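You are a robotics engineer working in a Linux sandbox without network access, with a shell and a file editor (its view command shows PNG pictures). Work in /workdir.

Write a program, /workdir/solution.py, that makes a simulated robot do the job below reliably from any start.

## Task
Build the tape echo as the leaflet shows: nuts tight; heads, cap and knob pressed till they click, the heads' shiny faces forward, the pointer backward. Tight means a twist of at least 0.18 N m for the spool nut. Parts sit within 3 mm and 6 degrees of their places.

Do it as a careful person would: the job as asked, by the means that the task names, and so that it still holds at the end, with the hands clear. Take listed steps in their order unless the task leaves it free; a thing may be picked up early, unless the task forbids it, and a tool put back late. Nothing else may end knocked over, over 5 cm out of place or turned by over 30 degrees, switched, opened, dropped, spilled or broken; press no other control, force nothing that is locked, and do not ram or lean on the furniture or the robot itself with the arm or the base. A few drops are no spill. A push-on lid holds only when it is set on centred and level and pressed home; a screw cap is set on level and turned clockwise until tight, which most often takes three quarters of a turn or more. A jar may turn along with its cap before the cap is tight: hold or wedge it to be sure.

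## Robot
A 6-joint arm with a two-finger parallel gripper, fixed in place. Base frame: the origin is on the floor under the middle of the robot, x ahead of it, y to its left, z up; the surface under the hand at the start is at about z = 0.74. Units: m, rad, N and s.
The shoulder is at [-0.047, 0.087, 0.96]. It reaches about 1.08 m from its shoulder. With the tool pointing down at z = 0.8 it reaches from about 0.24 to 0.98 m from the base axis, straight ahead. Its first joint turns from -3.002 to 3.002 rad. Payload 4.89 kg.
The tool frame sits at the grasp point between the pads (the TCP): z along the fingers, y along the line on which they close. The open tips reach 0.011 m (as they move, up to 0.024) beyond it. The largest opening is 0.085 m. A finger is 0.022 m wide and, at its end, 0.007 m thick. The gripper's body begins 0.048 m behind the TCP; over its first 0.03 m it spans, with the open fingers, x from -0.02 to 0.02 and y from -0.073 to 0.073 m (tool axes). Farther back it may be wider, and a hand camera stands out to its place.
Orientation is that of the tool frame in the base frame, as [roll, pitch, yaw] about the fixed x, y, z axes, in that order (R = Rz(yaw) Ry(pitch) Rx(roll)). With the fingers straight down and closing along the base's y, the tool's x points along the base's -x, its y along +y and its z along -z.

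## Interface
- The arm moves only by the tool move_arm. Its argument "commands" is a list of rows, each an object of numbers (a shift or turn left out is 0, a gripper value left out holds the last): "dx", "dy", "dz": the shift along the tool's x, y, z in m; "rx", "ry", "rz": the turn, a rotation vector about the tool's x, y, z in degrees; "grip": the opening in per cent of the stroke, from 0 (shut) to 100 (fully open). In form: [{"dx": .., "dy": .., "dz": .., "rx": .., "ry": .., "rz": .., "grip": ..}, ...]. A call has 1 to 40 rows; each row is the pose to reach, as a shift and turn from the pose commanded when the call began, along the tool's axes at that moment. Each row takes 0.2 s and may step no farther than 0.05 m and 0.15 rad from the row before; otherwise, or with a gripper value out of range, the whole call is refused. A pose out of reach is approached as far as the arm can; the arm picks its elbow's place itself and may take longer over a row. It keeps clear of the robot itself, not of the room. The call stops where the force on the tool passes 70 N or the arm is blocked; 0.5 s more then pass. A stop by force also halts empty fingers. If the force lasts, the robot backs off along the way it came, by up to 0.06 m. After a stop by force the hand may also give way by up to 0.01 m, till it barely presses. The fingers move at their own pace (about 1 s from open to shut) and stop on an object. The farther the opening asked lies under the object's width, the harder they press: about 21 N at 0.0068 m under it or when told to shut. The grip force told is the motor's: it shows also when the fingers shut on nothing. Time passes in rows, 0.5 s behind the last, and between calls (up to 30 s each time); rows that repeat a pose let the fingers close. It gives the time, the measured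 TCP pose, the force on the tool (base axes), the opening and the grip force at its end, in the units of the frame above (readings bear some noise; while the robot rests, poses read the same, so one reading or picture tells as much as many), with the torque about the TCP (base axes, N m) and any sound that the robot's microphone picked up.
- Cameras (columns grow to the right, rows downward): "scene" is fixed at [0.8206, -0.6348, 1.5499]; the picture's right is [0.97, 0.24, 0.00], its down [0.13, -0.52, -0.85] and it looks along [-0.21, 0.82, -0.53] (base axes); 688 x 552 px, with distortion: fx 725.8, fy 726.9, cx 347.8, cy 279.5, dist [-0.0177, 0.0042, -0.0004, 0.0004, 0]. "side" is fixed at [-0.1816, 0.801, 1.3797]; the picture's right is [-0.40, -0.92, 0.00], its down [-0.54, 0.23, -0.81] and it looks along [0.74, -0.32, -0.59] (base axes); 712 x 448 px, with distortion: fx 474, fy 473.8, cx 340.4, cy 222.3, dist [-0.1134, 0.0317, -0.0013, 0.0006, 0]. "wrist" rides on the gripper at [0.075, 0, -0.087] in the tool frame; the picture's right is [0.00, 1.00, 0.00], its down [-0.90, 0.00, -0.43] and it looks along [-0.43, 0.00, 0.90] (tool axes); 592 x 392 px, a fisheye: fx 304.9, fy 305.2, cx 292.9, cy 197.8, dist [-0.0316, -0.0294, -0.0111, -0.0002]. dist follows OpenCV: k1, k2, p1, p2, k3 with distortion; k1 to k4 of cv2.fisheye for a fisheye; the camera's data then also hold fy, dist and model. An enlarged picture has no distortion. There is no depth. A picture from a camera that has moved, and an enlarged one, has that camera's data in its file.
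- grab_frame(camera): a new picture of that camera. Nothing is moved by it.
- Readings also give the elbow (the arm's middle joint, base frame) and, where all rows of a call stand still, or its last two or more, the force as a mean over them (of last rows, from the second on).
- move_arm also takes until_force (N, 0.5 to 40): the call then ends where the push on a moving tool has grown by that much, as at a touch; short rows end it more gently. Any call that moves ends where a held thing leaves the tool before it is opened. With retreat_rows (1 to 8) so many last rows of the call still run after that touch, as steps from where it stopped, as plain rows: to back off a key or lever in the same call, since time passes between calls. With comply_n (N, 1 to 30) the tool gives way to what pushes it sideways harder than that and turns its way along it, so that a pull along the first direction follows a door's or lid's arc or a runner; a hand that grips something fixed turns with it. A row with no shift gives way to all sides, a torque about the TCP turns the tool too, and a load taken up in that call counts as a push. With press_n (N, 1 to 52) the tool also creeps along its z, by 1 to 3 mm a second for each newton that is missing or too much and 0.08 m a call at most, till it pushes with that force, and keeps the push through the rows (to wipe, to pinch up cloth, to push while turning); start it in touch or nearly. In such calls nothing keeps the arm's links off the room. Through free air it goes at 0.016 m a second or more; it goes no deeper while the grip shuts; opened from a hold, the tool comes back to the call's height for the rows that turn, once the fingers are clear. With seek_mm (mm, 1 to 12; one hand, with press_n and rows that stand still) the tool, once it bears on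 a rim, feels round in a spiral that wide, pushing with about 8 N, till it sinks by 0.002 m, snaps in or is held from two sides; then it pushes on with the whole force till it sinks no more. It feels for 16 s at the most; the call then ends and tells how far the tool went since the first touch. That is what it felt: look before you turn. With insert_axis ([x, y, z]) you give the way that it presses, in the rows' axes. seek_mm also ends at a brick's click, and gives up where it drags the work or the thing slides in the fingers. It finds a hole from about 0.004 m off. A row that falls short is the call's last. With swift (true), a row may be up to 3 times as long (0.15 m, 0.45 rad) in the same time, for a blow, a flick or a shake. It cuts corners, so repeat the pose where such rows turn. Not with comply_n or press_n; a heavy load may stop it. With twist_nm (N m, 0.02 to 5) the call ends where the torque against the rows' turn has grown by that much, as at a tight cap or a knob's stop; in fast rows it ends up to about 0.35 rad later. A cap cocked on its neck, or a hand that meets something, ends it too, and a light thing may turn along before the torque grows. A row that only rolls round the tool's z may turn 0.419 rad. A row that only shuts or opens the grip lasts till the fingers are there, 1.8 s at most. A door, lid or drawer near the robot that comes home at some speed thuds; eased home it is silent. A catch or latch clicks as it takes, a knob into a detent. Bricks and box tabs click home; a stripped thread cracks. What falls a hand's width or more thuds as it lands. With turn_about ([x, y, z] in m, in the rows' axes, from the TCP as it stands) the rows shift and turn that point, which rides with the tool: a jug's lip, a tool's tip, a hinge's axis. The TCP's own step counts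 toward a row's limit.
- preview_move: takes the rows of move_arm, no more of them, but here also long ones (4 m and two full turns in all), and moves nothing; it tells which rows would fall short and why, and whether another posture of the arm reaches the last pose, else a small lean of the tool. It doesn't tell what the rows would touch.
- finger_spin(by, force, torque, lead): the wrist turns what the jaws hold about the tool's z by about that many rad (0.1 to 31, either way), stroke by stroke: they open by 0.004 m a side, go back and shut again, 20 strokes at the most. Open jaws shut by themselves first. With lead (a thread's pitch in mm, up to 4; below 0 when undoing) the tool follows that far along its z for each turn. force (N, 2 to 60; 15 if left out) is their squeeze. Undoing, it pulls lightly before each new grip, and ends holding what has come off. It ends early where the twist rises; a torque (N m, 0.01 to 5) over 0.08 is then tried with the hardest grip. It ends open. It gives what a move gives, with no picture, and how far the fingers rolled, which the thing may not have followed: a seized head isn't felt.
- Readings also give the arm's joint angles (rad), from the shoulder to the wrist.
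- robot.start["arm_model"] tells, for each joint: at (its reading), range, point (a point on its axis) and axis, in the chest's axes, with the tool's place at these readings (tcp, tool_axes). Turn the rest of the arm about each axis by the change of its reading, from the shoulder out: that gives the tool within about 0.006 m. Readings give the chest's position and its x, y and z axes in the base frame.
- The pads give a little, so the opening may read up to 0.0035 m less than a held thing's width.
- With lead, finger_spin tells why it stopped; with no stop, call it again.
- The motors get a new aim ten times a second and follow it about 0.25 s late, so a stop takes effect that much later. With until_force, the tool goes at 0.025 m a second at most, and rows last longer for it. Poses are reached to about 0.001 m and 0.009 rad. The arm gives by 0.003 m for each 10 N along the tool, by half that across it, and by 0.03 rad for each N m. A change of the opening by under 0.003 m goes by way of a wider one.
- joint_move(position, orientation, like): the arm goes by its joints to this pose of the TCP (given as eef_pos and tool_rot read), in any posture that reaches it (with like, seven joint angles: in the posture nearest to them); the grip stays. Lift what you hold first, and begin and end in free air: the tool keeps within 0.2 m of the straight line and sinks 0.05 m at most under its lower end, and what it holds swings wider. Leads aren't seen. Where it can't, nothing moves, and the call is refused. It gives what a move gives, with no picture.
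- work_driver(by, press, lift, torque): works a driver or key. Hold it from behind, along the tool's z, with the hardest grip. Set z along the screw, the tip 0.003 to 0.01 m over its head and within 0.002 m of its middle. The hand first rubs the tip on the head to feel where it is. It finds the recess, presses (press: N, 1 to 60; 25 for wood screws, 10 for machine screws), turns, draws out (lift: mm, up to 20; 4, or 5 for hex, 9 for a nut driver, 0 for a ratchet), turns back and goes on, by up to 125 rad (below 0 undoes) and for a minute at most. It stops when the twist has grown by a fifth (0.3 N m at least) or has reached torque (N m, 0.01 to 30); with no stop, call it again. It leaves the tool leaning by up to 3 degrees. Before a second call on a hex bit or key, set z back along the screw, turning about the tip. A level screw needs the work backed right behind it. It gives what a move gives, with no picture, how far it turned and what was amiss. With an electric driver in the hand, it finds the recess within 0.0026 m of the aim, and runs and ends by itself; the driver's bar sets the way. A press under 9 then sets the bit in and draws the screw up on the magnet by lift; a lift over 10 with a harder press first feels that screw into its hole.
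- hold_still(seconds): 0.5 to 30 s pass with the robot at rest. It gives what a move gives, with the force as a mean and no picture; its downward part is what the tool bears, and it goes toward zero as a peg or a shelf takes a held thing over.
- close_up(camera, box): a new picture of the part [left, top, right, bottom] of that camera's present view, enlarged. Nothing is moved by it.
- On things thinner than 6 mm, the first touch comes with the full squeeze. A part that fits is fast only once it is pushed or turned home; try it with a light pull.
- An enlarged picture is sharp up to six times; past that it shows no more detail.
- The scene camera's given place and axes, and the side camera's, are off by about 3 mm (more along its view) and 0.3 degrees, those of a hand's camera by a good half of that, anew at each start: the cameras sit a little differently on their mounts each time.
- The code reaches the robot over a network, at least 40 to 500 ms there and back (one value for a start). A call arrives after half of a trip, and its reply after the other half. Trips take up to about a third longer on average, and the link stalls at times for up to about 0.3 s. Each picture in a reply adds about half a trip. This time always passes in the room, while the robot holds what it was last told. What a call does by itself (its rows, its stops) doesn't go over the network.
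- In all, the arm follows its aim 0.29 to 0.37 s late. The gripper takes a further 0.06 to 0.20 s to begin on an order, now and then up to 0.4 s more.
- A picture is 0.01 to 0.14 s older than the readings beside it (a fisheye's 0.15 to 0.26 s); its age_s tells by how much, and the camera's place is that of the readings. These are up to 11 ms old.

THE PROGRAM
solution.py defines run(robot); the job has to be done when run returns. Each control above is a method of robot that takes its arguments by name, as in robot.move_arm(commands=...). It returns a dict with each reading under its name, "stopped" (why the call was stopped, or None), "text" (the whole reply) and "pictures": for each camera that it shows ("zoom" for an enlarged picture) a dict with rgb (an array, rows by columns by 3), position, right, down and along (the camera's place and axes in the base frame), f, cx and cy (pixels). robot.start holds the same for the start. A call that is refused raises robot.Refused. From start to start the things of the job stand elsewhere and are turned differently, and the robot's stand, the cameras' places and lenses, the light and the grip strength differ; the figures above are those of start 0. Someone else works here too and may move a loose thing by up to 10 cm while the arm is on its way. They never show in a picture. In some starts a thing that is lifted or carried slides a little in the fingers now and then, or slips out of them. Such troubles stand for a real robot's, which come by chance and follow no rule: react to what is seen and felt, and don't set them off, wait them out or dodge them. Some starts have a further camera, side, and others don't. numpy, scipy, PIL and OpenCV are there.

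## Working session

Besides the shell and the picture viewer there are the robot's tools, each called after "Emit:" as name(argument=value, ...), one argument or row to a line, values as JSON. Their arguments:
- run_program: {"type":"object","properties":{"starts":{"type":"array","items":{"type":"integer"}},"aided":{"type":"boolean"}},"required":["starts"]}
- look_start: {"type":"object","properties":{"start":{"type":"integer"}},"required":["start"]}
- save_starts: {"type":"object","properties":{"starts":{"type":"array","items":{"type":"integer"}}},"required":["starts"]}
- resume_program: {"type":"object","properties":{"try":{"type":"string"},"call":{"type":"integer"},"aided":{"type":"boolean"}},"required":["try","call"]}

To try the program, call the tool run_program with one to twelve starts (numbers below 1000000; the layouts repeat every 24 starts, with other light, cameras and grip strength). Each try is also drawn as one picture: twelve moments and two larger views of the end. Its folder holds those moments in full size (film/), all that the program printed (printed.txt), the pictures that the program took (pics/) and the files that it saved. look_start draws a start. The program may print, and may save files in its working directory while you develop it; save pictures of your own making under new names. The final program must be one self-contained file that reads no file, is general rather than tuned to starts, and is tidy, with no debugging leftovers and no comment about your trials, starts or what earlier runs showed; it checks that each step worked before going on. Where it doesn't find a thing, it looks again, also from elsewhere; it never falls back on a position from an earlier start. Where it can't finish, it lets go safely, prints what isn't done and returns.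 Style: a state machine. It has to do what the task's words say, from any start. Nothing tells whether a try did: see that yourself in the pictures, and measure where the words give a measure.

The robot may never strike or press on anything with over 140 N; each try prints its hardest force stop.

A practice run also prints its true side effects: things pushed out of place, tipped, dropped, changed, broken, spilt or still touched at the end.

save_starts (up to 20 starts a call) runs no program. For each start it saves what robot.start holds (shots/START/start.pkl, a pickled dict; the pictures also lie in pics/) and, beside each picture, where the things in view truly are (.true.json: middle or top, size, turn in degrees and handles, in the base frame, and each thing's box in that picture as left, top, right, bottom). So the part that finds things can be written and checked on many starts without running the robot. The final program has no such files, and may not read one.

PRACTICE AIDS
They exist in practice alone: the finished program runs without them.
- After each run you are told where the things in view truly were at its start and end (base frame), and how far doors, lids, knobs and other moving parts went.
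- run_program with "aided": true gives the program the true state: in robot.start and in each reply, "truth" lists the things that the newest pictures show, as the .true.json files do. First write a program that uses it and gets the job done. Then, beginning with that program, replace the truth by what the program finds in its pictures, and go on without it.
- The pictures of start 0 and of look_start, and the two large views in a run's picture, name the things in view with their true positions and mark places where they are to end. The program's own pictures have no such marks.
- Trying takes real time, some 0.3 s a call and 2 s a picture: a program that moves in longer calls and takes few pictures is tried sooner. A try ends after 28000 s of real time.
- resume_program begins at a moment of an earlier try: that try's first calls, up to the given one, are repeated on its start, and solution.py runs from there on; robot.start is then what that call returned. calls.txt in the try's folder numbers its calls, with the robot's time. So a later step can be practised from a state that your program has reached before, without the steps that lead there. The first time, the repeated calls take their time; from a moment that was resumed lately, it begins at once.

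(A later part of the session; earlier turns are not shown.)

```bash
cd /workdir && cat src/60_world.py src/65_grasps.py; for f in dev/det.py dev/plan_test.py dev/two.sh dev/close_test.py dev/survey_test.py; do echo "#### $f"; cat $f; done
```

```text
# ---------------------------------------------------------------- room to move

FAR = 0.03
SIGHT = turn([0, -9 * DEG, 0]) @ UP


class World:
    """The deck's place and the things on the bench; finds ways for the arm that touch none of them."""

    def __init__(self, kinematics, deck):
        self.kinematics = kinematics
        self.deck = deck
        self.loose, self.fitted = [], []

    def at(self, x, y, z):
        """A point given in mm in the deck's frame."""
        return self.deck(np.array([x, y, z]) * MM)

    def fixtures(self):
        return [(BENCH, self.deck), (POSTS, self.deck), (LEAFLET, self.deck @ LEAFLET_FOOT), (ROOM, self.deck)]

    def bodies(self, without=None):
        return self.fixtures() + [(part.kind.shape, part.pose) for part in self.loose + self.fitted
                                  if part is not without]

    def room(self, centres, radii, without=None):
        """The least gap between balls (..., balls, 3) and the things around, up to FAR."""
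        radii = np.broadcast_to(radii, centres.shape[:-1])
        gaps = np.full(radii.shape, FAR)
        for shape, pose in self.bodies(without):
            low, high = shape.bounds
            local = pose.local(centres)
            near = np.maximum(low - local, local - high).max(-1) < radii + FAR
            gaps[near] = np.minimum(gaps[near], shape.distance(local[near]) - radii[near])
        return gaps.min(-1)

    def clearance(self, p, R, balls, without=None):
        """The room left by the arm and the hand's balls at many tool poses; -1 where out of reach."""
        q = self.kinematics.solve(p, R)
        reached = self.kinematics.allows(q)
        result = np.full(len(p), -1.0)
        centres = p[reached, None] + balls[:, :3] @ R[reached].swapaxes(1, 2)
        result[reached] = np.minimum(self.room(centres, balls[:, 3], without),
                                     self.room(self.kinematics.chain(q[reached])[2], 0.07))
        return result

    def raised(self, pose, height, inward):
        """The pose lifted to a height over the plate and drawn towards the robot until it is in reach."""
        home = unit((self.kinematics.base - pose.p) * (1, 1, 0))
        up = UP * max(0.0, self.deck.p[2] + height - pose.p[2])
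        for pull in np.arange(inward, 0.4, 0.015):
            if self.kinematics.allows(self.kinematics.solve(pose.p + up + pull * home, pose.R), 0.22):
                return pose.moved(up + pull * home)
        return pose

    def route(self, start, goal, balls, without=None):
        """Poses that lead clear of everything from the start to the goal, or None."""
        for height, inward in ((-1, 0), (0.07, 0), (0.1, 0), (0.14, 0), (0.14, 0.06), (0.2, 0.12), (0.25, 0.25)):
            first, second = self.raised(start, height, inward), self.raised(goal, height, inward)
            if not np.isfinite([self.kinematics.solve(end.p, end.R) for end in (first, second)]).all():
                continue
            way = self.kinematics.sweep(first, second)
            if norm(first.p - start.p) > MM:
                way = straight(start, first, 0.03) + [first] + way
            if norm(second.p - goal.p) > MM:
                way = way + [second] + straight(second, goal, 0.03)
            fine = [start] + [pose for a, b in zip([start] + way, way) for pose in straight(a, b, 0.012)]
            p, R = np.array([pose.p for pose in fine]), np.array([pose.R for pose in fine])
            room = self.clearance(p, R, balls, without)
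            wanted = np.minimum(room[0] + 0.25 * norm(p - p[0]), room[-1] + 0.25 * norm(p - p[-1]))
            if room[-1] > 0 and (room >= np.minimum(wanted, 0.014) - MM).all():
                return way
        return None

    def viewpoints(self, point, distance, side, q, balls):
        """Tool poses from which the hand's camera sees a point from about that side, the best first."""
        pitches = np.array([-23, -9, 5, 18, 32, 45]) * DEG
        R = attitude(np.arange(0, 360, 15)[:, None] * DEG, pitches).reshape(-1, 3, 3)
        eyes = point - distance * R @ SIGHT
        p = eyes - R @ CAMERA.p
        good = self.clearance(p, R, balls) > 0.02
        for shape, pose in self.fixtures()[::2]:
            good &= ~shape.blocks(pose.local(point + 0 * eyes + 0.01 * UP), pose.local(eyes))
        cost = 5 * norm(unit(eyes - point) - unit(side)) + 0.4 * np.abs(self.kinematics.solve(p, R) - q).max(-1)
        return [Pose(p[i], R[i]) for i in np.argsort(cost) if good[i]]


# ---------------------------------------------------------------- choosing grasps

STANDOFF = 0.05
PAD = 11 * MM
FLOPS = np.arange(0, 41, 5) * DEG

# Ways of fitting the hand in, the roomiest first: (gap at each finger, padding, least room), in mm.
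ROOMY, SNUG, TIGHT = np.array([(6, 3, 3), (4, 1, 2.5), (2.5, 0, 1.5)]) * MM


class Grasp:
    """A tool pose on a part. A `direct` grasp takes it to its seat, any other to a place for a new grasp."""

    def __init__(self, tool, part, width, opening, direct):
        self.tool, self.width, self.opening, self.direct = tool, width, opening, direct
        self.hold = tool.inverse() @ part.pose


def backed(pose, distance=STANDOFF):
    return pose.moved(-distance * pose.R[:, 2])


def pinches(kind):
    """Yields the ways of closing on a kind: tool axes, middle and (x, half width, z) of the points of touch."""
    shape = kind.shape
    if len(shape.cylinders):
        touch = np.array([(0, r, shape.middle[2] - z) for r, low, high, _, _ in shape.cylinders
                          for z in np.linspace(low, high, int((high - low) / MM) + 1)])
        for angle in np.arange(0, 360, 10) * DEG:
            yield spin(angle) @ FLIPPED, shape.middle, touch
    else:
        low, high = shape.boxes[0]
        for axes in [*spin(np.arange(4) * 90 * DEG) @ FLIPPED, turn([90 * DEG, 0, 0]), turn([-90 * DEG, 0, 0])]:
            x, y, z = np.abs((high - low) / 2 @ axes)
            if y < 0.035:
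                touch = itertools.product(np.arange(MM - x, x, 2 * MM), [y], np.arange(MM - z, z, 2 * MM))
                yield axes, (low + high) / 2, np.array(list(touch))


def candidates(part):
    """All grasps from above that take a part well: tool places, tool axes, widths, widest widths and costs."""
    pitches = turn(np.arange(0, 360, 5)[:, None] * DEG * [0, 1, 0])
    across = part.kind.shape.radius * np.array([0, 0.2, -0.2, 0.45, -0.45])
    offsets = np.array(list(itertools.product(across, [0], -np.arange(0, 16, 1.0) * MM)))
    found = []
    for axes, middle, touch in pinches(part.kind):
        R = part.pose.R @ axes @ pitches
        for i in np.flatnonzero((R[:, 2, 2] < -0.5) & (np.abs(R[:, 2, 1]) < 0.6)):
            x, half, z = np.moveaxis(touch @ pitches[i] + offsets[:, None], -1, 0)
            inside = np.minimum(PAD - np.abs(x), -z)
            width = 2 * np.where(inside > -1.2 * MM, half, 0).max(1)
            held = (np.clip(inside / (6 * MM), 0, 1) * (2 * half > width[:, None] - 1e-4)).sum(1)
            good = (held > 0) & ((inside > 2 * MM) & (2 * half > width[:, None] - 1e-4)).any(1)
            place = offsets[good] + tip_depth(width[good])[:, None] * UP
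            found.append((part.pose(middle) - place @ R[i].T, np.tile(R[i], (good.sum(), 1, 1)), width[good],
                          np.full(good.sum(), 2 * half.max()), held[good], offsets[good]))
    p, R, width, widest, held, offsets = map(np.concatenate, zip(*found))
    cost = 1.5 * (1 - held / held.max()) + 40 * np.abs(offsets[:, 0]) - 5 * offsets[:, 2] + np.arccos(-R[:, 2, 2]) / 2
    return p, R, width, widest, cost


def set_down_ways(part, p, R, width):
    """For grasps (p, R): the direction in the tool's frame to turn upward for setting the part down, and the
    angle through which it then still has to tip by itself (infinite where the hand would meet the table).

    A part that is upside down is first laid on its side.
    """
    axis = part.pose.R[:, 2] @ R
    size = np.ptp(part.kind.shape.bounds, axis=0)
    if part.kind.slant(part.pose.R, np.eye(3)) > 125 * DEG:
        side = unit(np.cross(axis, [0, 1, 0]))
        aims, most = [side, -side], 16 * DEG
    else:
        aims, most = [axis * same[2, 2] for same in part.kind.same], 0.75 * np.arctan2(size[:2].min(), size[2])
    balls = hand_balls(np.median(width), 2 * MM)
    hull = (part.pose(part.kind.shape.points[::3]) - p[:, None]) @ R
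    ups, flops = np.zeros_like(p), np.full(len(p), np.inf)
    for flop, aim in itertools.product(FLOPS[FLOPS < most][::-1], aims):
        up = np.cos(flop) * aim + np.sin(flop) * unit(aim * aim[:, 2:] - UP)
        room = (up @ balls[:, :3].T - balls[:, 3]).min(1) - dot(hull, up[:, None]).min(1)
        good = (room > 2.5 * MM) & (up[:, 2] < -0.5)
        ups[good], flops[good] = up[good], flop
    return ups, flops


def hand_room(world, p, R, width, opening, padding, without):
    """The least room for the hand at tool poses: shut, open, and on its way there along the fingers."""
    room = np.full(len(p), FAR)
    for gap, back in ((width, 0), (opening, 0), (opening, 0.3 * STANDOFF), (opening, STANDOFF)):
        rest = np.flatnonzero(room > 0)
        room[rest] = np.minimum(room[rest], world.clearance(p[rest] - back * R[rest, :, 2], R[rest],
                                                            hand_balls(gap, padding), without))
    return room


def seatings(world, seat, part, hold, width, q):
    """Poses of a held part in its seat that leave room for the hand, the best first."""
    seated = world.deck @ seat.place
    poses = [Pose(seated(part.kind.shape.middle - R @ part.kind.shape.middle), seated.R @ R) for R in seat.turns]
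    tools = [pose @ hold.inverse() for pose in poses]
    p, R = np.array([tool.p for tool in tools]), np.array([tool.R for tool in tools])
    shut = hand_room(world, p, R, width, width + 8 * MM, 0, part)
    room = hand_room(world, p, R, width, width + 8 * MM, 4 * MM, part) + shut
    joints = world.kinematics.solve(p, R)
    cost = 0.1 * np.abs(joints - q).max(-1) - 150 * np.minimum(room, 8 * MM) + np.maximum(np.abs(joints[:, 5]) - 2.7, 0)
    return [poses[i] for i in np.argsort(cost) if shut[i] > MM]


def resting_places(world, part, hold, width, q):
    """Tool poses that set a held part down on a free spot within easy reach, the best first."""
    tool = part.pose @ hold.inverse()
    (up,), (flop,) = set_down_ways(part, tool.p[None], tool.R[None], np.array([width]))
    up = up if np.isfinite(flop) else -UP
    spots = np.array([world.at(x, y, 0) for x in range(-420, 421, 30) for y in range(-260, 61, 20)])
    spots[:, 2] = floor_under(world.deck, spots)
    rings = spots[:, None] + np.array(circle(part.kind.shape.radius / MM + 30, 0)) * MM
    flat = (floor_under(world.deck, rings) == spots[:, 2:]).all(1) & (spots[:, 2] < world.deck.p[2])
    free = np.full(len(spots), 0.2)
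    for other in world.loose:
        if other is not part:
            free = np.minimum(free, other.kind.shape.distance(other.pose.local(spots)) - part.kind.shape.radius)
    reach = norm((spots - world.kinematics.base)[:, :2])
    cost = norm(spots - part.pose.p) + 0.5 * norm(spots - world.deck.p) - 4 * np.minimum(free, 0.06)
    spots = spots[[i for i in np.argsort(cost) if flat[i] and free[i] > 0.025 and 0.36 < reach[i] < 0.85][:25]]
    R = spin(np.arange(0, 360, 20) * DEG) @ swing(up, UP)
    lowest = (hold(part.kind.hull) @ up).min()
    p = spots[:, None] - R @ (hold(part.kind.shape.middle) + (lowest - hold(part.kind.shape.middle) @ up) * up)
    rank = np.repeat(np.arange(len(spots)), len(R))
    p, R = p.reshape(-1, 3), np.tile(R, (len(spots), 1, 1))
    room = hand_room(world, p + 4 * MM * UP, R, width, width + 12 * MM, 2 * MM, part)
    cost = 0.03 * rank + 0.2 * np.abs(world.kinematics.solve(p, R) - q).max(-1) - 100 * np.minimum(room, 6 * MM)
    return [Pose(p[i], R[i]) for i in np.argsort(cost) if room[i] > 0]


def grasps(world, part, seat, q):
    """Yields grasps for a part, the best first; with no seat, only those that set it down elsewhere."""
    p, R, width, widest, cost = candidates(part)
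    joints = world.kinematics.solve(p, R)
    cost += 0.08 * np.abs(joints - q).max(-1) + np.maximum(np.abs(joints[:, 5]) - 2.7, 0)
    eyes = p + R @ (CAMERA.p - STANDOFF * UP)
    for shape, pose in world.fixtures()[::2]:
        cost += 2 * shape.blocks(pose.local(part.middle() + 0 * eyes), pose.local(eyes))
    cost[~world.kinematics.allows(joints)] = np.inf
    axes = part.pose.R.T @ R
    skew = np.arccos(np.clip((-axes[:, 2, 2, None] * part.kind.same[:, 2, 2]).max(1), -1, 1))
    upright = part.kind.slant(part.pose.R, np.eye(3)) < 3 * DEG
    costs = {True: np.full(len(p), np.inf)}
    if seat and (upright or not (seat.clicks or seat.screws)):
        square = (np.abs(axes[:, 1, 1]) > 0.99) | bool(len(part.kind.shape.cylinders))
        costs[True] = np.where(square & (skew < (1 if seat.screws else 11) * DEG), cost + 6 * skew, np.inf)
    for direct, (gap, padding, least) in ((True, ROOMY), (True, SNUG), (False, ROOMY), (False, SNUG),
                                          (True, TIGHT), (False, TIGHT)):
        if direct not in costs:
            costs[direct] = cost + 4 * set_down_ways(part, p, R, width)[1]
        order = np.argsort(costs[direct])[:np.isfinite(costs[direct]).sum()]
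        failures = 0
        for chunk in np.array_split(order, len(order) // 400 + 1):
            room = np.zeros(len(p))
            for shut, wide in set(zip(width[chunk], widest[chunk])):
                some = chunk[(width[chunk] == shut) & (widest[chunk] == wide)]
                room[some] = hand_room(world, p[some], R[some], shut, wide + 2 * gap, padding, part)
            for i in chunk[room[chunk] > least - 1e-5]:
                grasp = Grasp(Pose(p[i], R[i]), part, width[i], widest[i] + 2 * gap, direct)
                if (seatings(world, seat, part, grasp.hold, width[i], q) if direct else
                        resting_places(world, part, grasp.hold, width[i], q)):
                    yield grasp
                failures += 1
                if failures > 60:
                    break
            if failures > 60:
                break
#### dev/det.py
import sys; sys.path.insert(0,'/workdir/dev')
from lib import *; load(globals()); exec(open('/workdir/dev/data.py').read()); exec(open('/workdir/dev/draw.py').read()); from mont import mont
KINDS=[ERASE,RECORD,PLAY,COVER,ROLLER,SLEEVE,PINCH,CAP,FULL_SPOOL,EMPTY_SPOOL,NUT,KNOB]
KIT=[s.kind for s in SEATS]
BYNAME={k.name:k for k in KINDS}
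RUNS=sorted(glob.glob('/workdir/runs/014*')+glob.glob('/workdir/runs/015*'))
def setup(d):
    rec=load_run(d); deck=rec['deck']
    g=np.stack(np.meshgrid(np.arange(-120,121,8),np.arange(-80,81,8),0),-1).reshape(-1,3)*MM
    vs=[View(p,rec['mount']) for p in rec['pics'] if p['tag']=='deck']
    white=np.median(np.vstack([v.colours(deck(g))[v.shows(deck(g))] for v in vs]),0)
    for p in rec['pics']:
        v=p['view']=View(p,rec['mount'],white)
        v.screens=[(BENCH,deck),(LEAFLET,deck@LEAFLET_FOOT),(finger_shape(p['gap']),Pose(*p['tool']))]
    return rec
def err(f,t):
    tl=f.pose.tilt()/DEG
    if len(f.kind.same)>1 and f.kind.round: tl=min(tl,180-tl); tt=min(t['tilt'],180-t['tilt'])
    else: tt=t['tilt']
    y=0
    if not f.kind.round and not (f.kind is KNOB and t['tilt']>60):
        y=wrap(heading(f.pose.R[:,0])-t['yaw']*DEG)
        if f.kind is COVER: y=wrap(2*y)/2
        if abs(f.pose.R[2,0])>0.9: y=0
    return norm(f.middle()-t['centre'])*1000,abs(tl-tt),abs(y/DEG)
#### dev/plan_test.py
exec(open('/workdir/dev/det.py').read())
import os
for d in RUNS[int(sys.argv[1])::2]:
    rec=setup(d); deck=rec['deck']; n=int(d.split('start')[1])
    start=pickle.load(open(f'/workdir/shots/{n}/start.pkl','rb'))
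    cache=f'/tmp/found{n}.pkl'
    if not os.path.exists(cache):
        F=find_parts(KIT,[p['view'] for p in rec['pics'] if p['tag']=='survey'],deck); pickle.dump([(f.kind.name,f.pose.p,f.pose.R) for f in F],open(cache,'wb'))
    kin=Kinematics(start); world=World(kin,deck); world.loose=[Part(BYNAME[k],Pose(p,R)) for k,p,R in pickle.load(open(cache,'rb'))]
    q=kin.solve(np.array(start['eef_pos']),Rotation.from_euler('xyz',start['tool_rot']).as_matrix()); out=[]; T=0
    for seat in SEATS:
        part=[p for p in world.loose if p.kind is seat.kind][0]
        for _ in range(4):
            t0=time.time(); g=next(grasps(world,part,seat,q),None); T=max(T,time.time()-t0)
            if g is None: out.append(f'NO GRASP {part.kind.name}'); break
            tip=(g.hold.inverse()(UP*tip_depth(g.width)))/MM; gap=(g.opening-g.width)/2/MM
            if not g.direct or gap<5.9 or abs(g.hold.R[2,2])<.999 or norm(tip[:2])>.1:
                out.append(f'{part.kind.name} tilt {part.pose.tilt()/DEG:.0f}: direct {g.direct} tool tilt {np.arccos(-g.tool.R[2,2])/DEG:.0f} camup {g.tool.R[2,0]:.2f} skew {np.arccos(abs(g.hold.R[2,2]))/DEG:.0f} tip {tip.round(1)} gap {gap:.1f}')
            elif n==9: out.append(f'{part.kind.name} tip {tip[2]:.1f}')
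            if g.direct: break
            tool=resting_places(world,part,g.hold,g.width,q)[0]; pose=tool@g.hold
            out[-1]+=f' -> {(deck.local(pose.p)/MM).round()} slant {part.kind.slant(pose.R,np.eye(3))/DEG:.0f} camup {tool.R[2,0]:.2f}'
            mid=pose(part.kind.shape.middle); up=pose.R[:,2]*np.sign(pose.R[2,2]); R=swing(up,UP)@pose.R; pose=Pose(mid-R@part.kind.shape.middle,R)
            part.pose=pose.moved(UP*(floor_under(deck,mid[None])[0]-pose(part.kind.hull)[:,2].min()))
        world.loose.remove(part); part.pose=deck@seat.place; world.fitted.append(part)
    print(n,'max plan time %.1f'%T); [print('    ',o) for o in out]
#### dev/two.sh
export OMP_NUM_THREADS=1 OPENBLAS_NUM_THREADS=1; (timeout 550 python3 $1 0 > /tmp/o0 2>&1 & timeout 550 python3 $1 1 > /tmp/o1 2>&1; wait); cat /tmp/o0 /tmp/o1
python3 -c "
import cv2,numpy as np; cv2.imwrite('/tmp/o.png',np.vstack([cv2.imread('/tmp/o0.png'),cv2.imread('/tmp/o1.png')]))" 2>/dev/null
#### dev/close_test.py
exec(open('/workdir/dev/det.py').read())
rng=np.random.default_rng(0); ims=[]; E={}
for d in RUNS[int(sys.argv[1])::2]:
    rec=setup(d); deck=rec['deck']
    for t in rec['truth0']:
        vs=[p['view'] for p in rec['pics'] if p['tag']=='close' and p['truth'] is t]
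        if not vs: continue
        k=BYNAME[t['name']]; t0=time.time()
        F=recognise([k],vs,np.array(t['centre'])+rng.normal(0,0.002,3),deck,0.8)
        if not F: print(d[-7:],k.name,'NONE'); continue
        f=F[0]; e=err(f,t); riv=max([g.weight for g in F if k.angle(g.pose.R,f.pose.R)>20*DEG],default=0)/f.weight
        E.setdefault(k.name,[]).append([f.score,riv,*e,*((f.middle()-t['centre'])*1000),time.time()-t0])
        if e[0]>3.8 or e[1]>3 or e[2]>3 or f.score<0.4 or riv>0.9:
            print(d[-7:],k.name,t['tilt'],'score %.2f rival %.2f'%(f.score,riv),np.round(e,1)); ims.append(overlay(vs[0],[(k.shape,f.pose)],1.5))
for n,e in E.items(): print(n.ljust(15),np.median(e,0).round(2),'min score %.2f'%np.min(e,0)[0])
mont(ims,6,300,'/tmp/o%s.png'%sys.argv[1])
#### dev/survey_test.py
exec(open('/workdir/dev/det.py').read())
for d in RUNS[int(sys.argv[1])::2]:
    rec=setup(d); deck=rec['deck']; T=rec['truth0']
    vs=[p['view'] for p in rec['pics'] if p['tag']=='survey']
    t0=time.time(); F=find_parts(KIT,vs,deck)
    C=np.array([t['centre'] for t in T])
    print(d[-8:],len(F),round(time.time()-t0,1),'scores',' '.join('%.2f'%s for s in sorted(f.score for f in F)))
    for f in F:
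        t=T[norm(C-f.middle()).argmin()]; e=err(f,t)
        if t['name']!=f.kind.name or e[0]>4 or e[1]>4 or e[2]>4: print('    ',f.kind.name,'%.2f'%f.score,'truth',t['name'],t['tilt'],np.round(e,1))
    for t in T:
        if not any(norm(f.middle()-t['centre'])<0.01 for f in F): print('     MISSED',t['name'],t['tilt'])
    sys.stdout.flush()
```

View /workdir/start0/pics/000_scene.png

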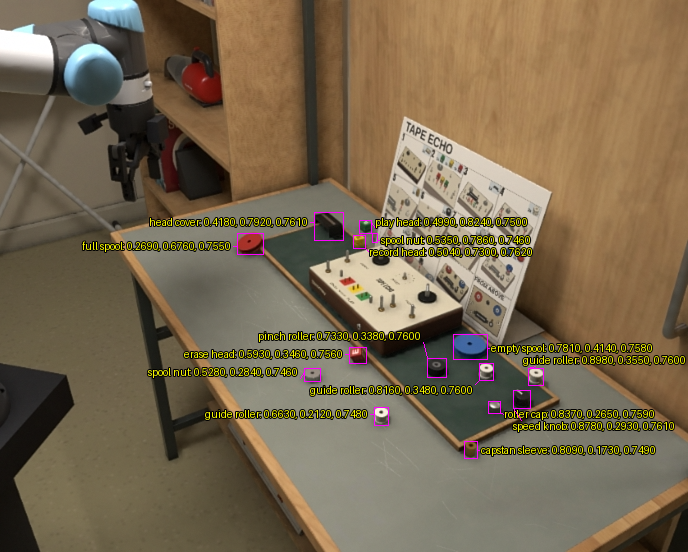

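```bash
cd /workdir && for f in dev/lib.py dev/data.py dev/draw.py dev/mont.py dev/phys.py; do echo "#### $f"; cat $f; done; sed -n '/^def run/,$p' solution.py; ls runs/011_start0; cat runs/011_start0/printed.txt | cut -c1-260 | head -120
```

```text
#### dev/lib.py
import glob,pickle,sys,time,json
def load(g,upto='99'):
    for f in sorted(glob.glob('/workdir/src/*.py')):
        if f.split('/')[-1][:2]<=upto: exec(compile(open(f).read(),f,'exec'),g)
    g['np'].set_printoptions(precision=4,suppress=True,linewidth=170)
#### dev/data.py
def load_run(d):
    rec=pickle.load(open(d+'/log.pkl','rb'))
    rec['deck']=Pose(*rec['deck']); rec['mount']=Pose(*rec['mount'])
    for p in rec['pics']: p['rgb']=cv2.imdecode(p['rgb'],cv2.IMREAD_UNCHANGED)
    return rec
#### dev/draw.py
def overlay(v,items,gain=1.0,scale=1):
    im=np.clip(255*(v.rgb/255)**(1/gain),0,255).astype(np.uint8)
    im=cv2.resize(im,None,fx=scale,fy=scale,interpolation=cv2.INTER_CUBIC)
    for shape,pose in items:
        P,T,s=shape.outline(pose.local(v.camera.p)); P=pose(P[s]); P=P[v.shows(P)]
        for u in (v.project(P)+.5)*scale-.5: cv2.circle(im,(int(u[0]*16),int(u[1]*16)),20,(255,0,255),-1,cv2.LINE_AA,4)
    return im
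#### dev/mont.py
import cv2,numpy as np,pickle,sys
def mont(ims,cols,size,out,rot=False):
    ims=[cv2.resize(np.ascontiguousarray(i[::-1,::-1] if rot else i),(size,int(size*i.shape[0]/i.shape[1])),interpolation=cv2.INTER_AREA if i.shape[1]>size else cv2.INTER_CUBIC) for i in ims]
    h=max(i.shape[0] for i in ims); ims=[np.pad(i,((0,h-i.shape[0]),(0,0),(0,0))) for i in ims]
    while len(ims)%cols: ims.append(np.zeros_like(ims[0]))
    cv2.imwrite(out,np.vstack([np.hstack(ims[i:i+cols]) for i in range(0,len(ims),cols)])[...,::-1])
#### dev/phys.py
import time, pickle
class Arm0:
    def __init__(s, robot):
        s.robot=robot; s.K=Kinematics(robot.start); s.note(robot.start); s.aim=s.pose
    def note(s,r):
        s.r=r; s.pose=Pose(r['eef_pos'],Rotation.from_euler('xyz',r['tool_rot']).as_matrix()); return r
    def run(s,poses,gap=None,**kw):
        for i in range(0,len(poses),40):
            rows=[]
            for p in poses[i:i+40]:
                d=s.aim.inverse()@p
                row=dict(zip(('dx','dy','dz','rx','ry','rz'),map(float,np.r_[d.p,turn_of(d.R)/DEG])))
                if gap is not None: row['grip']=float(np.clip(gap/0.085*100,0,100))
                rows.append(row)
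            r=s.note(s.robot.move_arm(commands=rows,**kw)); s.aim=p
            if r['stopped'] or norm(s.pose.p-p.p)>0.004 or 'press_n' in kw:
                s.aim=s.pose
                if r['stopped']: break
        return r
    def line(s,b,step=0.04,hold=0,a=None):
        a=a or s.aim; rv=turn_of(a.R.T@b.R); n=max(1,int(np.ceil(max(norm(b.p-a.p)/step,norm(rv)/0.14))))
        return [Pose(a.p+(b.p-a.p)*t,a.R@turn(rv*t)) for t in np.arange(1,n+1)/n]+[b]*hold
    def go(s,b,gap=None,step=0.04,hold=0,**kw): return s.run(s.line(b,step,hold),gap,**kw)
    def joint(s,b,gap=None):
        qa,qb=s.K.solve(s.aim.p,s.aim.R),s.K.solve(b.p,b.R)
        assert np.isfinite(qb).all(),'out of reach'
        for n in range(2,200):
            p,R,_=s.K.chain(qa+(qb-qa)*(np.arange(n+1)/n)[:,None])
            if norm(np.diff(p,axis=0)).max()<0.04 and norm(turn_of(R[1:]@R[:-1].transpose(0,2,1))).max()<0.14: break
        return s.run([Pose(a,c) for a,c in zip(p[1:],R[1:])],gap)
    def fine(s,b,tol=0.0005,n=4):
        for i in range(n):
            e=b.p-s.pose.p
            if norm(e[:2])<tol: break
            s.run([Pose(s.aim.p+0.7*e,b.R)]*2)
        return i,e*1000
def down(az):
    c,s=np.cos(az),np.sin(az); return np.array([[c,s,0],[s,-c,0],[0,0,-1.]])
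def tipz(gap): return 0.024-0.0572*(1-np.sqrt(1-((gap/2-0.0055)/0.0572)**2))
def say(tag,A):
    r=A.r; print('##',tag,'%.1f'%time.time() if 0 else '', '| '.join(l for l in r['text'].split('\n') if not l.startswith(('joint','elbow','chest','truth','tool_rot')))[:700])
LOG=[]
CAM=Pose([0.075,0,-0.087],np.array([[0,1,0],[-0.9031,0,-0.4294],[-0.4294,0,0.9031]]).T)
def zoom(A,P,rad,tag=''):
    w=A.robot.start['pictures']['wrist']; d=(A.pose@CAM).local(P); r=np.hypot(d[0],d[1]); th=np.arctan2(r,d[2]); k=w['dist']
    td=th*(1+k[0]*th**2+k[1]*th**4+k[2]*th**6+k[3]*th**8); c=np.array([w['f']*td*d[0]/r+w['cx'],w['fy']*td*d[1]/r+w['cy']]); h=rad/norm(d)*305
    r=A.robot.close_up(camera='wrist',box=[int(max(0,c[0]-h)),int(max(0,c[1]-h)),int(min(591,c[0]+h)),int(min(391,c[1]+h))])
    z=r['pictures']['zoom']; z.update(tag=tag,eef=A.r['eef_pos'],rot=A.r['tool_rot'],gap=A.r['finger_gap'],truth=r.get('truth')); LOG.append(z); pickle.dump((LOG,None),open('log.pkl','wb')); return z
def run(robot):
    arm=Arm(robot); mount=Pose(); rec=dict(pics=[],truth0=None); t0=time.time(); rng=np.random.default_rng(0)
    def keep(pic,tag,**kw):
        rec['pics'].append(dict(pic,rgb=cv2.imencode('.png',pic['rgb'])[1],tag=tag,tool=(arm.pose.p,arm.pose.R),gap=arm.gap,**kw)); return View(pic,mount)
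    h,w=robot.start['pictures']['scene']['rgb'].shape[:2]
    r=robot.close_up(camera='scene',box=[0,0,w-1,h-1])
    deck=find_deck(keep(r['pictures']['zoom'],'scene')); world=World(arm.kinematics,deck)
    def look(point,dist,radius,side,tag,**kw):
        balls=hand_balls(arm.gap)
        for goal in world.viewpoints(point,dist,world.deck.R@np.array(side,float),arm.joints(),balls)[:6]:
            way=world.route(arm.aim,goal,balls)
            if way:
                if not arm.follow(way): print('STOP',arm.stopped)
                return keep(arm.close_up(point,radius),tag,point=point,**kw)
        print('no view',tag)
    views=[look(world.at(-10,-10,0),0.36,0.16,(0,-.3,1),'deck')]
    d=find_deck(views[0]); print('first',d is not None and (deck.local(d.p)*1000).round(1)); world.deck=d or deck
    for at,dist,rad,side in (((-40,-30,0),.27,.11,(-.7,0,1)),((-40,-55,0),.17,.06,(-.4,-.4,1)),((-18,-50,0),.25,.10,(0,-1,1)),((0,-55,0),.17,.06,(.5,-.2,1)),((20,-30,0),.3,.13,(.5,.1,1))):
        views.append(look(world.at(*at),dist,rad,side,'deck'))
    world.deck,mount=calibrate(DECK_MARKS,world.deck,mount,views,np.array([5,4,3,2,1.2,.8,.6,.5])*MM)
    print((mount.p*1000).round(1),(turn_of(mount.R)*1000).round(1),world.deck.p.round(4),[round(support(DECK_MARKS,world.deck,[v]),2) for v in views])
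    rec.update(deck=(world.deck.p,world.deck.R),mount=(mount.p,mount.R))
    for x,y in ((210,-40),(220,110),(390,120),(390,-40),(340,-190),(170,-190),(0,-180),(-170,-190),(-340,-190),(-370,-40),(-370,120),(-220,110),(-210,-40)):
        look(world.at(x,y,BOARD_Z),0.36,0.135,(0,0,1),'survey')
    T={}
    for cam in ['wrist','scene']+(['side'] if 'side' in robot.start['pictures'] else []):
        for t in robot.grab_frame(camera=cam)['truth']+robot.start['truth']:
            if 'deck' not in t['name']: T.setdefault((t['name'],tuple(np.round(t['centre'],2))),t)
    T=sorted(T.values(),key=lambda t:world.deck.local(t['centre'])[0]); rec['truth0']=T
    for t in T:
        a=rng.uniform(-np.pi,0)
        for k in range(1 if t['tilt']<10 else 3):
            s=.55 if k==0 else .9
            look(np.array(t['centre']),0.19,max(t['size'])/2+0.02,(s*np.cos(a+2.1*k),s*np.sin(a+2.1*k),1),'close',truth=t)
    pickle.dump(rec,open('log.pkl','wb')); print(len(T),round(time.time()-t0))
calls.txt
film
film.png
log.pkl
pics
printed.txt
solution.py
fine (3, array([ 0.7      , -0.3      , -0.0650371]))
## down  t: 16.0| eef_pos: [0.5036, 0.7303, 0.7796]| ft_force: [0.7, -0.2, 1.0]| torque: [0.0, 0.01, 0.01]| finger_gap: 0.0363| gripper_force: 0.1
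## shut  t: 17.6| eef_pos: [0.5036, 0.7303, 0.7795]| ft_force: [0.3, 0.6, -1.3]| mean force: [0.03, -0.14, 0.22]| torque: [-0.01, -0.01, 0.0]| finger_gap: 0.0221| gripper_force: 20.9
## lifted  t: 20.2| eef_pos: [0.5041, 0.7288, 0.9296]| ft_force: [0.6, -0.2, 0.1]| torque: [0.0, 0.03, 0.0]| finger_gap: 0.0221| gripper_force: 21.3
fine (1, array([-0.22073622,  0.26860492,  0.54584497]))
## hover  t: 28.9| eef_pos: [0.5572, 0.4817, 0.8427]| ft_force: [-0.1, -1.0, -1.0]| torque: [0.02, -0.02, -0.05]| finger_gap: 0.0221| gripper_force: 20.6
## touch  t: 32.1| eef_pos: [0.5566, 0.4827, 0.8298]| ft_force: [-0.5, 3.8, -0.3]| torque: [0.06, 0.04, 0.04]| finger_gap: 0.0221| gripper_force: 20.9| heard: snap| stopped in row 9: the force on the tool changed by as much as was asked; the commanded pose now
   off [-0.4  0.7  0.6] [-0.5, 3.8, -0.3]
## press 5  t: 34.7| eef_pos: [0.5566, 0.4827, 0.8297]| ft_force: [-2.2, 1.7, 4.5]| mean force: [-1.3, 2.63, 4.75]| torque: [0.01, 0.12, -0.03]| finger_gap: 0.0221| gripper_force: 21.4
   off [-0.4  0.7  0.5] [-2.2, 1.7, 4.5]
## press 10  t: 37.3| eef_pos: [0.5565, 0.4827, 0.8297]| ft_force: [-3.1, 2.2, 9.8]| mean force: [-2.2, 2.14, 8.79]| torque: [0.05, 0.07, -0.05]| finger_gap: 0.0221| gripper_force: 21.1
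   off [-0.5  0.7  0.5] [-3.1, 2.2, 9.8]
## press 20  t: 39.9| eef_pos: [0.5569, 0.4821, 0.8267]| ft_force: [-4.1, 0.3, 19.3]| mean force: [-3.88, 0.73, 16.82]| torque: [-0.04, 0.16, -0.01]| finger_gap: 0.0221| gripper_force: 21.0
   off [-0.1  0.1 -2.5] [-4.1, 0.3, 19.3]
## press 30  t: 42.5| eef_pos: [0.5573, 0.4822, 0.8258]| ft_force: [-6.2, 0.4, 30.2]| mean force: [-5.95, -0.32, 28.73]| torque: [-0.2, 0.32, -0.06]| finger_gap: 0.0221| gripper_force: 21.1
   off [ 0.3  0.2 -3.4] [-6.2, 0.4, 30.2]
## left  t: 47.7| eef_pos: [0.5566, 0.482, 0.853]| ft_force: [-0.3, 0.7, 0.3]| torque: [0.02, 0.01, 0.01]| finger_gap: 0.0313| gripper_force: 0.0
108.68453192710876
fine (3, array([0.       , 0.6      , 0.1349629]))
## down  t: 62.7| eef_pos: [0.6627, 0.2124, 0.7676]| ft_force: [0.3, -0.1, -1.0]| torque: [-0.03, -0.02, 0.02]| finger_gap: 0.0365| gripper_force: 0.0
## shut  t: 64.7| eef_pos: [0.6627, 0.2123, 0.7676]| ft_force: [-0.4, 0.2, -0.1]| mean force: [-0.37, -0.07, -0.09]| torque: [0.0, 0.0, -0.02]| finger_gap: 0.0207| gripper_force: 20.7
## lifted  t: 67.5| eef_pos: [0.6616, 0.2132, 0.9302]| ft_force: [-0.2, 0.2, 0.3]| torque: [0.02, 0.05, 0.01]| finger_gap: 0.0207| gripper_force: 20.7
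fine (3, array([-0.30324393,  0.46996153, -0.15312145]))
## hover  t: 77.3| eef_pos: [0.6763, 0.4173, 0.8616]| ft_force: [-0.3, 0.7, -0.2]| torque: [-0.02, -0.03, -0.01]| finger_gap: 0.0207| gripper_force: 21.1
## touch  t: 79.8| eef_pos: [0.6766, 0.4172, 0.8542]| ft_force: [-1.5, 1.5, 1.5]| torque: [0.02, 0.09, -0.01]| finger_gap: 0.0207| gripper_force: 20.5| stopped in row 5: the force on the tool changed by as much as was asked; the commanded pose now lies on the 
   off [ 1.3  0.1 21.2] [-1.5, 1.5, 1.5]
## left  t: 83.0| eef_pos: [0.6778, 0.4166, 0.8943]| ft_force: [-0.2, 1.0, 0.2]| torque: [0.01, 0.03, -0.03]| finger_gap: 0.0318| gripper_force: 0.1
155.38152074813843
fine (3, array([-0.3      , -0.8      , -0.2809091]))
## down  t: 97.1| eef_pos: [0.7324, 0.338, 0.7776]| ft_force: [-0.4, 0.3, -0.3]| torque: [-0.01, 0.0, 0.01]| finger_gap: 0.0447| gripper_force: 0.1
## shut  t: 99.4| eef_pos: [0.7323, 0.338, 0.7778]| ft_force: [-0.1, -0.4, -0.1]| mean force: [0.22, -0.02, 0.3]| torque: [-0.02, -0.05, -0.03]| finger_gap: 0.0303| gripper_force: 20.9
## lifted  t: 102.0| eef_pos: [0.7329, 0.3371, 0.9322]| ft_force: [0.4, 1.1, -1.3]| torque: [-0.02, -0.01, 0.04]| finger_gap: 0.0303| gripper_force: 20.9
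fine (3, array([-0.28108156, -0.32569192,  0.14652133]))
## hover  t: 109.7| eef_pos: [0.6181, 0.425, 0.8641]| ft_force: [-0.6, -0.7, -0.5]| torque: [0.0, -0.02, 0.04]| finger_gap: 0.0303| gripper_force: 21.5
## touch  t: 111.5| eef_pos: [0.6184, 0.4244, 0.8571]| ft_force: [0.1, 1.1, 0.0]| torque: [0.07, 0.02, -0.05]| finger_gap: 0.0303| gripper_force: 20.6| stopped in row 5: the force on the tool changed by as much as was asked; the commanded pose now lies on the 
   off [ 0.6 -0.3 25.9] [0.1, 1.1, 0.0]
## left  t: 114.6| eef_pos: [0.6185, 0.4254, 0.895]| ft_force: [-0.3, 0.4, -0.2]| torque: [0.02, 0.03, 0.03]| finger_gap: 0.0417| gripper_force: 0.1
fine (3, array([0.5       , 0.3       , 0.09281916]))
## down  t: 129.0| eef_pos: [0.8371, 0.2657, 0.7789]| ft_force: [0.5, -0.4, 0.4]| torque: [0.0, 0.02, -0.01]| finger_gap: 0.0324| gripper_force: 0.0
## shut  t: 130.9| eef_pos: [0.8371, 0.2656, 0.7789]| ft_force: [0.2, -0.3, -0.1]| mean force: [-0.03, -0.06, 0.03]| torque: [0.0, -0.02, 0.02]| finger_gap: 0.0177| gripper_force: 20.9
## lifted  t: 133.5| eef_pos: [0.8374, 0.2678, 0.9292]| ft_force: [-0.3, 0.2, 0.5]| torque: [0.03, 0.03, 0.0]| finger_gap: 0.0177| gripper_force: 21.3
fine (3, array([ 0.76488869, -0.54687835,  0.14703116]))
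## hover  t: 143.2| eef_pos: [0.6178, 0.4256, 0.8656]| ft_force: [-0.4, -0.1, 0.7]| torque: [0.04, 0.0, 0.01]| finger_gap: 0.0177| gripper_force: 21.2
## touch  t: 146.7| eef_pos: [0.6184, 0.4264, 0.8517]| ft_force: [0.3, -0.3, 0.6]| torque: [-0.01, -0.01, -0.02]| finger_gap: 0.0177| gripper_force: 21.3| stopped in row 10: the force on the tool changed by as much as was asked; the commanded pose now lies on 
   off [0.  1.1 3.1] [0.3, -0.3, 0.6]
## press 5  t: 149.3| eef_pos: [0.6182, 0.4267, 0.8516]| ft_force: [3.0, -3.0, 4.4]| mean force: [1.77, -2.09, 4.34]| torque: [-0.05, -0.03, 0.04]| finger_gap: 0.0177| gripper_force: 20.9
   off [-0.2  1.4  3. ] [3.0, -3.0, 4.4]
## press 10  t: 151.9| eef_pos: [0.6186, 0.4264, 0.8512]| ft_force: [0.5, -1.2, 9.1]| mean force: [1.15, -1.71, 9.06]| torque: [-0.03, -0.01, 0.02]| finger_gap: 0.0177| gripper_force: 20.7
   off [0.2 1.1 2.6] [0.5, -1.2, 9.1]
## press 20  t: 154.5| eef_pos: [0.6189, 0.4266, 0.8459]| ft_force: [-0.1, -4.6, 19.2]| mean force: [0.29, -3.84, 15.95]| torque: [-0.01, 0.14, 0.07]| finger_gap: 0.0177| gripper_force: 21.0| heard: snap
   off [ 0.5  1.3 -2.7] [-0.1, -4.6, 19.2]
## press 30  t: 157.2| eef_pos: [0.619, 0.4266, 0.8458]| ft_force: [-2.9, -5.3, 29.3]| mean force: [-2.25, -5.65, 28.44]| torque: [-0.05, 0.27, 0.05]| finger_gap: 0.0177| gripper_force: 20.6
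   off [ 0.6  1.3 -2.8] [-2.9, -5.3, 29.3]
## left  t: 161.2| eef_pos: [0.6187, 0.4277, 0.8713]| ft_force: [1.1, -0.1, -0.5]| torque: [0.0, -0.03, 0.0]| finger_gap: 0.0275| gripper_force: 0.1
292.85989117622375
fine (3, array([-0.2      ,  1.       , -2.5503116]))
## down  t: 175.9| eef_pos: [0.7814, 0.4128, 0.7746]| ft_force: [-3.3, -11.8, 17.7]| torque: [0.98, 0.75, 0.62]| finger_gap: 0.0735| gripper_force: 2.9
## shut  t: 178.3| eef_pos: [0.7813, 0.4153, 0.7761]| ft_force: [-4.4, -3.3, 21.3]| mean force: [-3.87, -5.11, 20.38]| torque: [0.85, 0.78, 0.29]| finger_gap: 0.058| gripper_force: 20.6
## lifted  t: 180.9| eef_pos: [0.78, 0.4199, 0.9217]| ft_force: [-0.2, -0.7, -0.1]| torque: [0.0, -0.02, 0.01]| finger_gap: 0.058| gripper_force: 21.0
fine (2, array([-0.19560246,  0.19007819, -0.25446769]))
## hover  t: 187.1| eef_pos: [0.6935, 0.4828, 0.8641]| ft_force: [0.2, 0.6, 0.4]| torque: [0.02, 0.03, -0.03]| finger_gap: 0.058| gripper_force: 20.8
## touch  t: 191.1| eef_pos: [0.6925, 0.4836, 0.832]| ft_force: [0.9, -0.2, 0.9]| torque: [0.05, 0.01, 0.0]| finger_gap: 0.058| gripper_force: 20.5| stopped in row 12: the force on the tool changed by as much as was asked; the commanded pose now lies on the ro
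   off [-0.8  0.6  1.2] [0.9, -0.2, 0.9]
## left  t: 194.4| eef_pos: [0.6917, 0.4832, 0.8729]| ft_force: [-0.8, 0.1, -0.1]| torque: [0.0, 0.01, 0.02]| finger_gap: 0.0681| gripper_force: 0.1
fine (3, array([-0.4      , -0.3      , -0.2938275]))
## down  t: 207.0| eef_pos: [0.5284, 0.2843, 0.7668]| ft_force: [-0.3, -0.4, 0.9]| torque: [0.0, -0.01, 0.03]| finger_gap: 0.0397| gripper_force: 0.1
## shut  t: 208.8| eef_pos: [0.5283, 0.2843, 0.7667]| ft_force: [-0.4, -0.5, 0.0]| mean force: [-0.03, 0.16, 0.11]| torque: [0.03, 0.01, 0.0]| finger_gap: 0.0259| gripper_force: 20.5
## lifted  t: 211.6| eef_pos: [0.5286, 0.2822, 0.9297]| ft_force: [0.3, 0.4, -0.2]| torque: [-0.01, -0.04, -0.02]| finger_gap: 0.0259| gripper_force: 20.3
fine (3, array([ 0.35599111, -0.71513551, -0.45335186]))
## hover  t: 221.4| eef_pos: [0.6923, 0.4831, 0.8646]| ft_force: [-0.9, 0.4, 0.8]| torque: [0.0, -0.02, 0.0]| finger_gap: 0.0259| gripper_force: 21.3
## touch  t: 224.3| eef_pos: [0.6925, 0.4832, 0.8539]| ft_force: [0.1, -0.1, -0.3]| torque: [0.03, -0.01, 0.01]| finger_gap: 0.0259| gripper_force: 21.0| stopped in row 8: the force on the tool changed by as much as was asked; the commanded pose now lies on th
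   off [-0.3  0.7  7.5] [0.1, -0.1, -0.3]
## spin  t: 254.6| eef_pos: [0.6925, 0.4832, 0.8531]| ft_force: [0.0, 0.2, -1.2]| mean force: [-0.04, 0.04, 0.04]| torque: [-0.02, -0.01, -0.01]| finger_gap: 0.0389| gripper_force: 0.1| fingers rolled: 6.301| strokes: 4
   off [-0.3  0.7  6.7] [0.0, 0.2, -1.2]
54.414663314819336
## spin  t: 285.3| eef_pos: [0.6923, 0.4825, 0.8526]| ft_force: [0.3, 0.1, 0.3]| mean force: [-0.09, 0.04, 0.09]| torque: [0.0, 0.02, 0.03]| finger_gap: 0.0392| gripper_force: 0.0| fingers rolled: 6.301| strokes: 4
   off [-0.5  0.   6.2] [0.3, 0.1, 0.3]
49.03299307823181
## spin  t: 316.2| eef_pos: [0.6927, 0.4832, 0.852]| ft_force: [-0.8, -0.4, -0.4]| mean force: [0.02, 0.02, 0.02]| torque: [0.02, 0.01, 0.0]| finger_gap: 0.038| gripper_force: 0.1| fingers rolled: 6.301| strokes: 4
   off [-0.1  0.7  5.6] [-0.8, -0.4, -0.4]
62.30310392379761
## spin  t: 347.0| eef_pos: [0.6921, 0.4824, 0.851]| ft_force: [-0.1, -0.8, 0.3]| mean force: [0.2, -0.2, -0.01]| torque: [-0.04, 0.01, -0.01]| finger_gap: 0.038| gripper_force: 0.1| fingers rolled: 6.301| strokes: 4
   off [-0.7 -0.1  4.6] [-0.1, -0.8, 0.3]
71.72257781028748
## left  t: 351.1| eef_pos: [0.6923, 0.4812, 0.8915]| ft_force: [-0.5, 0.6, -0.5]| torque: [0.02, 0.0, -0.01]| finger_gap: 0.0402| gripper_force: 0.0
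fine (0, array([0.2       , 0.4       , 2.22948179]))
## down  t: 359.8| eef_pos: [0.8778, 0.2926, 0.7774]| ft_force: [0.5, 1.1, -0.2]| torque: [0.01, -0.01, 0.0]| finger_gap: 0.0384| gripper_force: 0.1
## shut  t: 361.7| eef_pos: [0.8779, 0.2926, 0.7788]| ft_force: [0.2, -0.3, 2.6]| mean force: [-0.37, 0.04, 2.15]| torque: [-0.03, -0.03, 0.02]| finger_gap: 0.0231| gripper_force: 20.9
## lifted  t: 364.3| eef_pos: [0.8779, 0.2918, 0.927]| ft_force: [0.1, -0.2, -0.3]| torque: [0.0, -0.01, 0.01]| finger_gap: 0.0231| gripper_force: 20.9
fine (3, array([-0.60550339,  0.25987502,  1.04640636]))
## hover  t: 375.3| eef_pos: [0.6405, 0.5402, 0.8475]| ft_force: [-0.1, 0.1, 0.1]| torque: [0.0, 0.01, 0.0]| finger_gap: 0.0231| gripper_force: 20.7
## touch  t: 377.9| eef_pos: [0.6401, 0.5414, 0.8402]| ft_force: [-2.8, -0.5, -0.8]| torque: [-0.03, 0.05, 0.04]| finger_gap: 0.0231| gripper_force: 20.5| stopped in row 6: the force on the tool changed by as much as was asked; the commanded pose now lies on t
   off [0.3 1.  8.7] [-2.8, -0.5, -0.8]
## press 5  t: 380.6| eef_pos: [0.6395, 0.5413, 0.8328]| ft_force: [-1.2, -0.3, 4.3]| mean force: [-0.67, -0.08, 2.04]| torque: [-0.07, 0.12, 0.01]| finger_gap: 0.0231| gripper_force: 20.5| heard: snap
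   off [-0.3  0.9  1.3] [-1.2, -0.3, 4.3]
## press 10  t: 383.2| eef_pos: [0.6395, 0.5413, 0.8327]| ft_force: [-0.9, -0.9, 9.9]| mean force: [-1.82, -0.86, 8.8]| torque: [-0.14, 0.1, -0.01]| finger_gap: 0.0231| gripper_force: 21.1
   off [-0.3  0.9  1.2] [-0.9, -0.9, 9.9]
## press 20  t: 385.8| eef_pos: [0.6395, 0.5413, 0.8327]| ft_force: [-4.5, -2.4, 18.0]| mean force: [-3.85, -2.39, 18.53]| torque: [-0.21, 0.21, -0.01]| finger_gap: 0.0231| gripper_force: 21.2
   off [-0.3  0.9  1.2] [-4.5, -2.4, 18.0]
## press 30  t: 388.4| eef_pos: [0.6396, 0.5413, 0.8326]| ft_force: [-6.5, -3.5, 29.8]| mean force: [-6.24, -3.72, 28.46]| torque: [-0.28, 0.19, 0.13]| finger_gap: 0.0231| gripper_force: 20.5
   off [-0.2  0.9  1.1] [-6.5, -3.5, 29.8]
## left  t: 393.0| eef_pos: [0.6396, 0.5403, 0.8569]| ft_force: [0.8, -0.1, -0.1]| torque: [-0.01, 0.0, -0.02]| finger_gap: 0.0341| gripper_force: 0.1
747.5307714939117
```

```bash
cd /workdir && cat shots/5/pics/*scene*.true.json | head -c 2500; ls shots/5 shots/5/pics; cat runs/011_start0/calls.txt | head -20 | cut -c1-250
```

```text
{"time_s": 0.0, "things": [{"name": "head cover", "centre": [0.41, 0.693, 0.766], "size": [0.12, 0.034, 0.028], "yaw": -45.0, "tilt": 0, "foot_top_z": [0.752, 0.78], "box": [249, 238, 290, 275]}, {"name": "guide roller", "centre": [0.852, 0.32, 0.76], "size": [0.022, 0.021, 0.017], "yaw": 119.0, "tilt": 0, "foot_top_z": [0.752, 0.769], "box": [489, 384, 503, 399]}, {"name": "guide roller", "centre": [0.895, 0.205, 0.748], "size": [0.022, 0.021, 0.017], "yaw": 80.0, "tilt": 0, "foot_top_z": [0.74, 0.757], "box": [522, 442, 537, 459]}, {"name": "guide roller", "centre": [0.794, 0.292, 0.76], "size": [0.022, 0.021, 0.017], "yaw": -135.0, "tilt": 0, "foot_top_z": [0.752, 0.769], "box": [457, 395, 470, 412]}, {"name":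 "capstan sleeve", "centre": [0.923, 0.272, 0.749], "size": [0.016, 0.015, 0.018], "yaw": 4.0, "tilt": 0, "foot_top_z": [0.74, 0.758], "box": [535, 412, 546, 427]}, {"name": "pinch roller", "centre": [0.916, 0.354, 0.756], "size": [0.031, 0.029, 0.016], "yaw": -69.0, "tilt": 41, "foot_top_z": [0.736, 0.776], "box": [519, 372, 539, 389]}, {"name": "full spool", "centre": [0.412, 0.851, 0.755], "size": [0.058, 0.055, 0.013], "yaw": 170.0, "tilt": 19, "foot_top_z": [0.736, 0.774], "box": [266, 212, 291, 224]}, {"name": "empty spool", "centre": [0.658, 0.26, 0.746], "size": [0.058, 0.055, 0.013], "yaw": 136.0, "tilt": 0, "foot_top_z": [0.74, 0.753], "box": [366, 405, 400, 437]}, {"name": "erase head", "centre": [0.323, 0.745, 0.762], "size": [0.018, 0.022, 0.021], "yaw": 46.0, "tilt": 0, "foot_top_z": [0.752, 0.773], "box": [226, 234, 239, 249]}, {"name": "record head", "centre": [0.531, 0.811, 0.75], "size": [0.018, 0.022, 0.021], "yaw": -139.0, "tilt": 0, "foot_top_z": [0.74, 0.761], "box": [322, 224, 331, 238]}, {"name": "play head", "centre": [0.532, 0.387, 0.75], "size": [0.018, 0.022, 0.021], "yaw": 36.0, "tilt": 0, "foot_top_z": [0.74, 0.761], "box": [308, 355, 322, 373]}, {"name": "roller cap", "centre": [0.743, 0.24, 0.759], "size": [0.018, 0.018, 0.014], "yaw": -161.0, "tilt": 0, "foot_top_z": [0.752, 0.765], "box": [430, 421, 441, 434]}, {"name": "spool nut", "centre": [0.325, 0.638, 0.758], "size": [0.026, 0.025, 0.012], "yaw": -105.0, "tilt": 0, "foot_top_z": [0.752, 0.764], "box": [220, 267, 232, 278]}, {"name": "spool nut", "centre": [0.532, 0.32, 0.746], "size": [0.026, 0.025, 0.012], "yaw": 66.0, "tilt": 0, "foot_top_z": [0.74, 0.752], "box": [305, 385, 320, 400]}, {"name": "speed knob", "centre": [0.684, 0.202, 0.749], "size": [0.028,shots/5:
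pics
start.pkl

shots/5/pics:
000_scene.json
000_scene.png
000_scene.true.json
000_side.json
000_side.png
000_side.true.json
000_wrist.json
000_wrist.png
000_wrist.true.json
1 1.5 s move_arm
2 5.8 s move_arm
3 7.8 s move_arm
4 10.2 s move_arm
5 11.6 s move_arm
6 13.1 s move_arm
7 14.6 s move_arm
8 16.0 s move_arm
9 17.6 s move_arm
10 20.2 s move_arm
11 25.6 s move_arm
12 27.4 s move_arm
13 28.9 s move_arm
14 29.2 s close_up
15 32.1 s move_arm
16 34.7 s move_arm
17 37.3 s move_arm
18 39.9 s move_arm
19 42.5 s move_arm
20 42.9 s close_up
```

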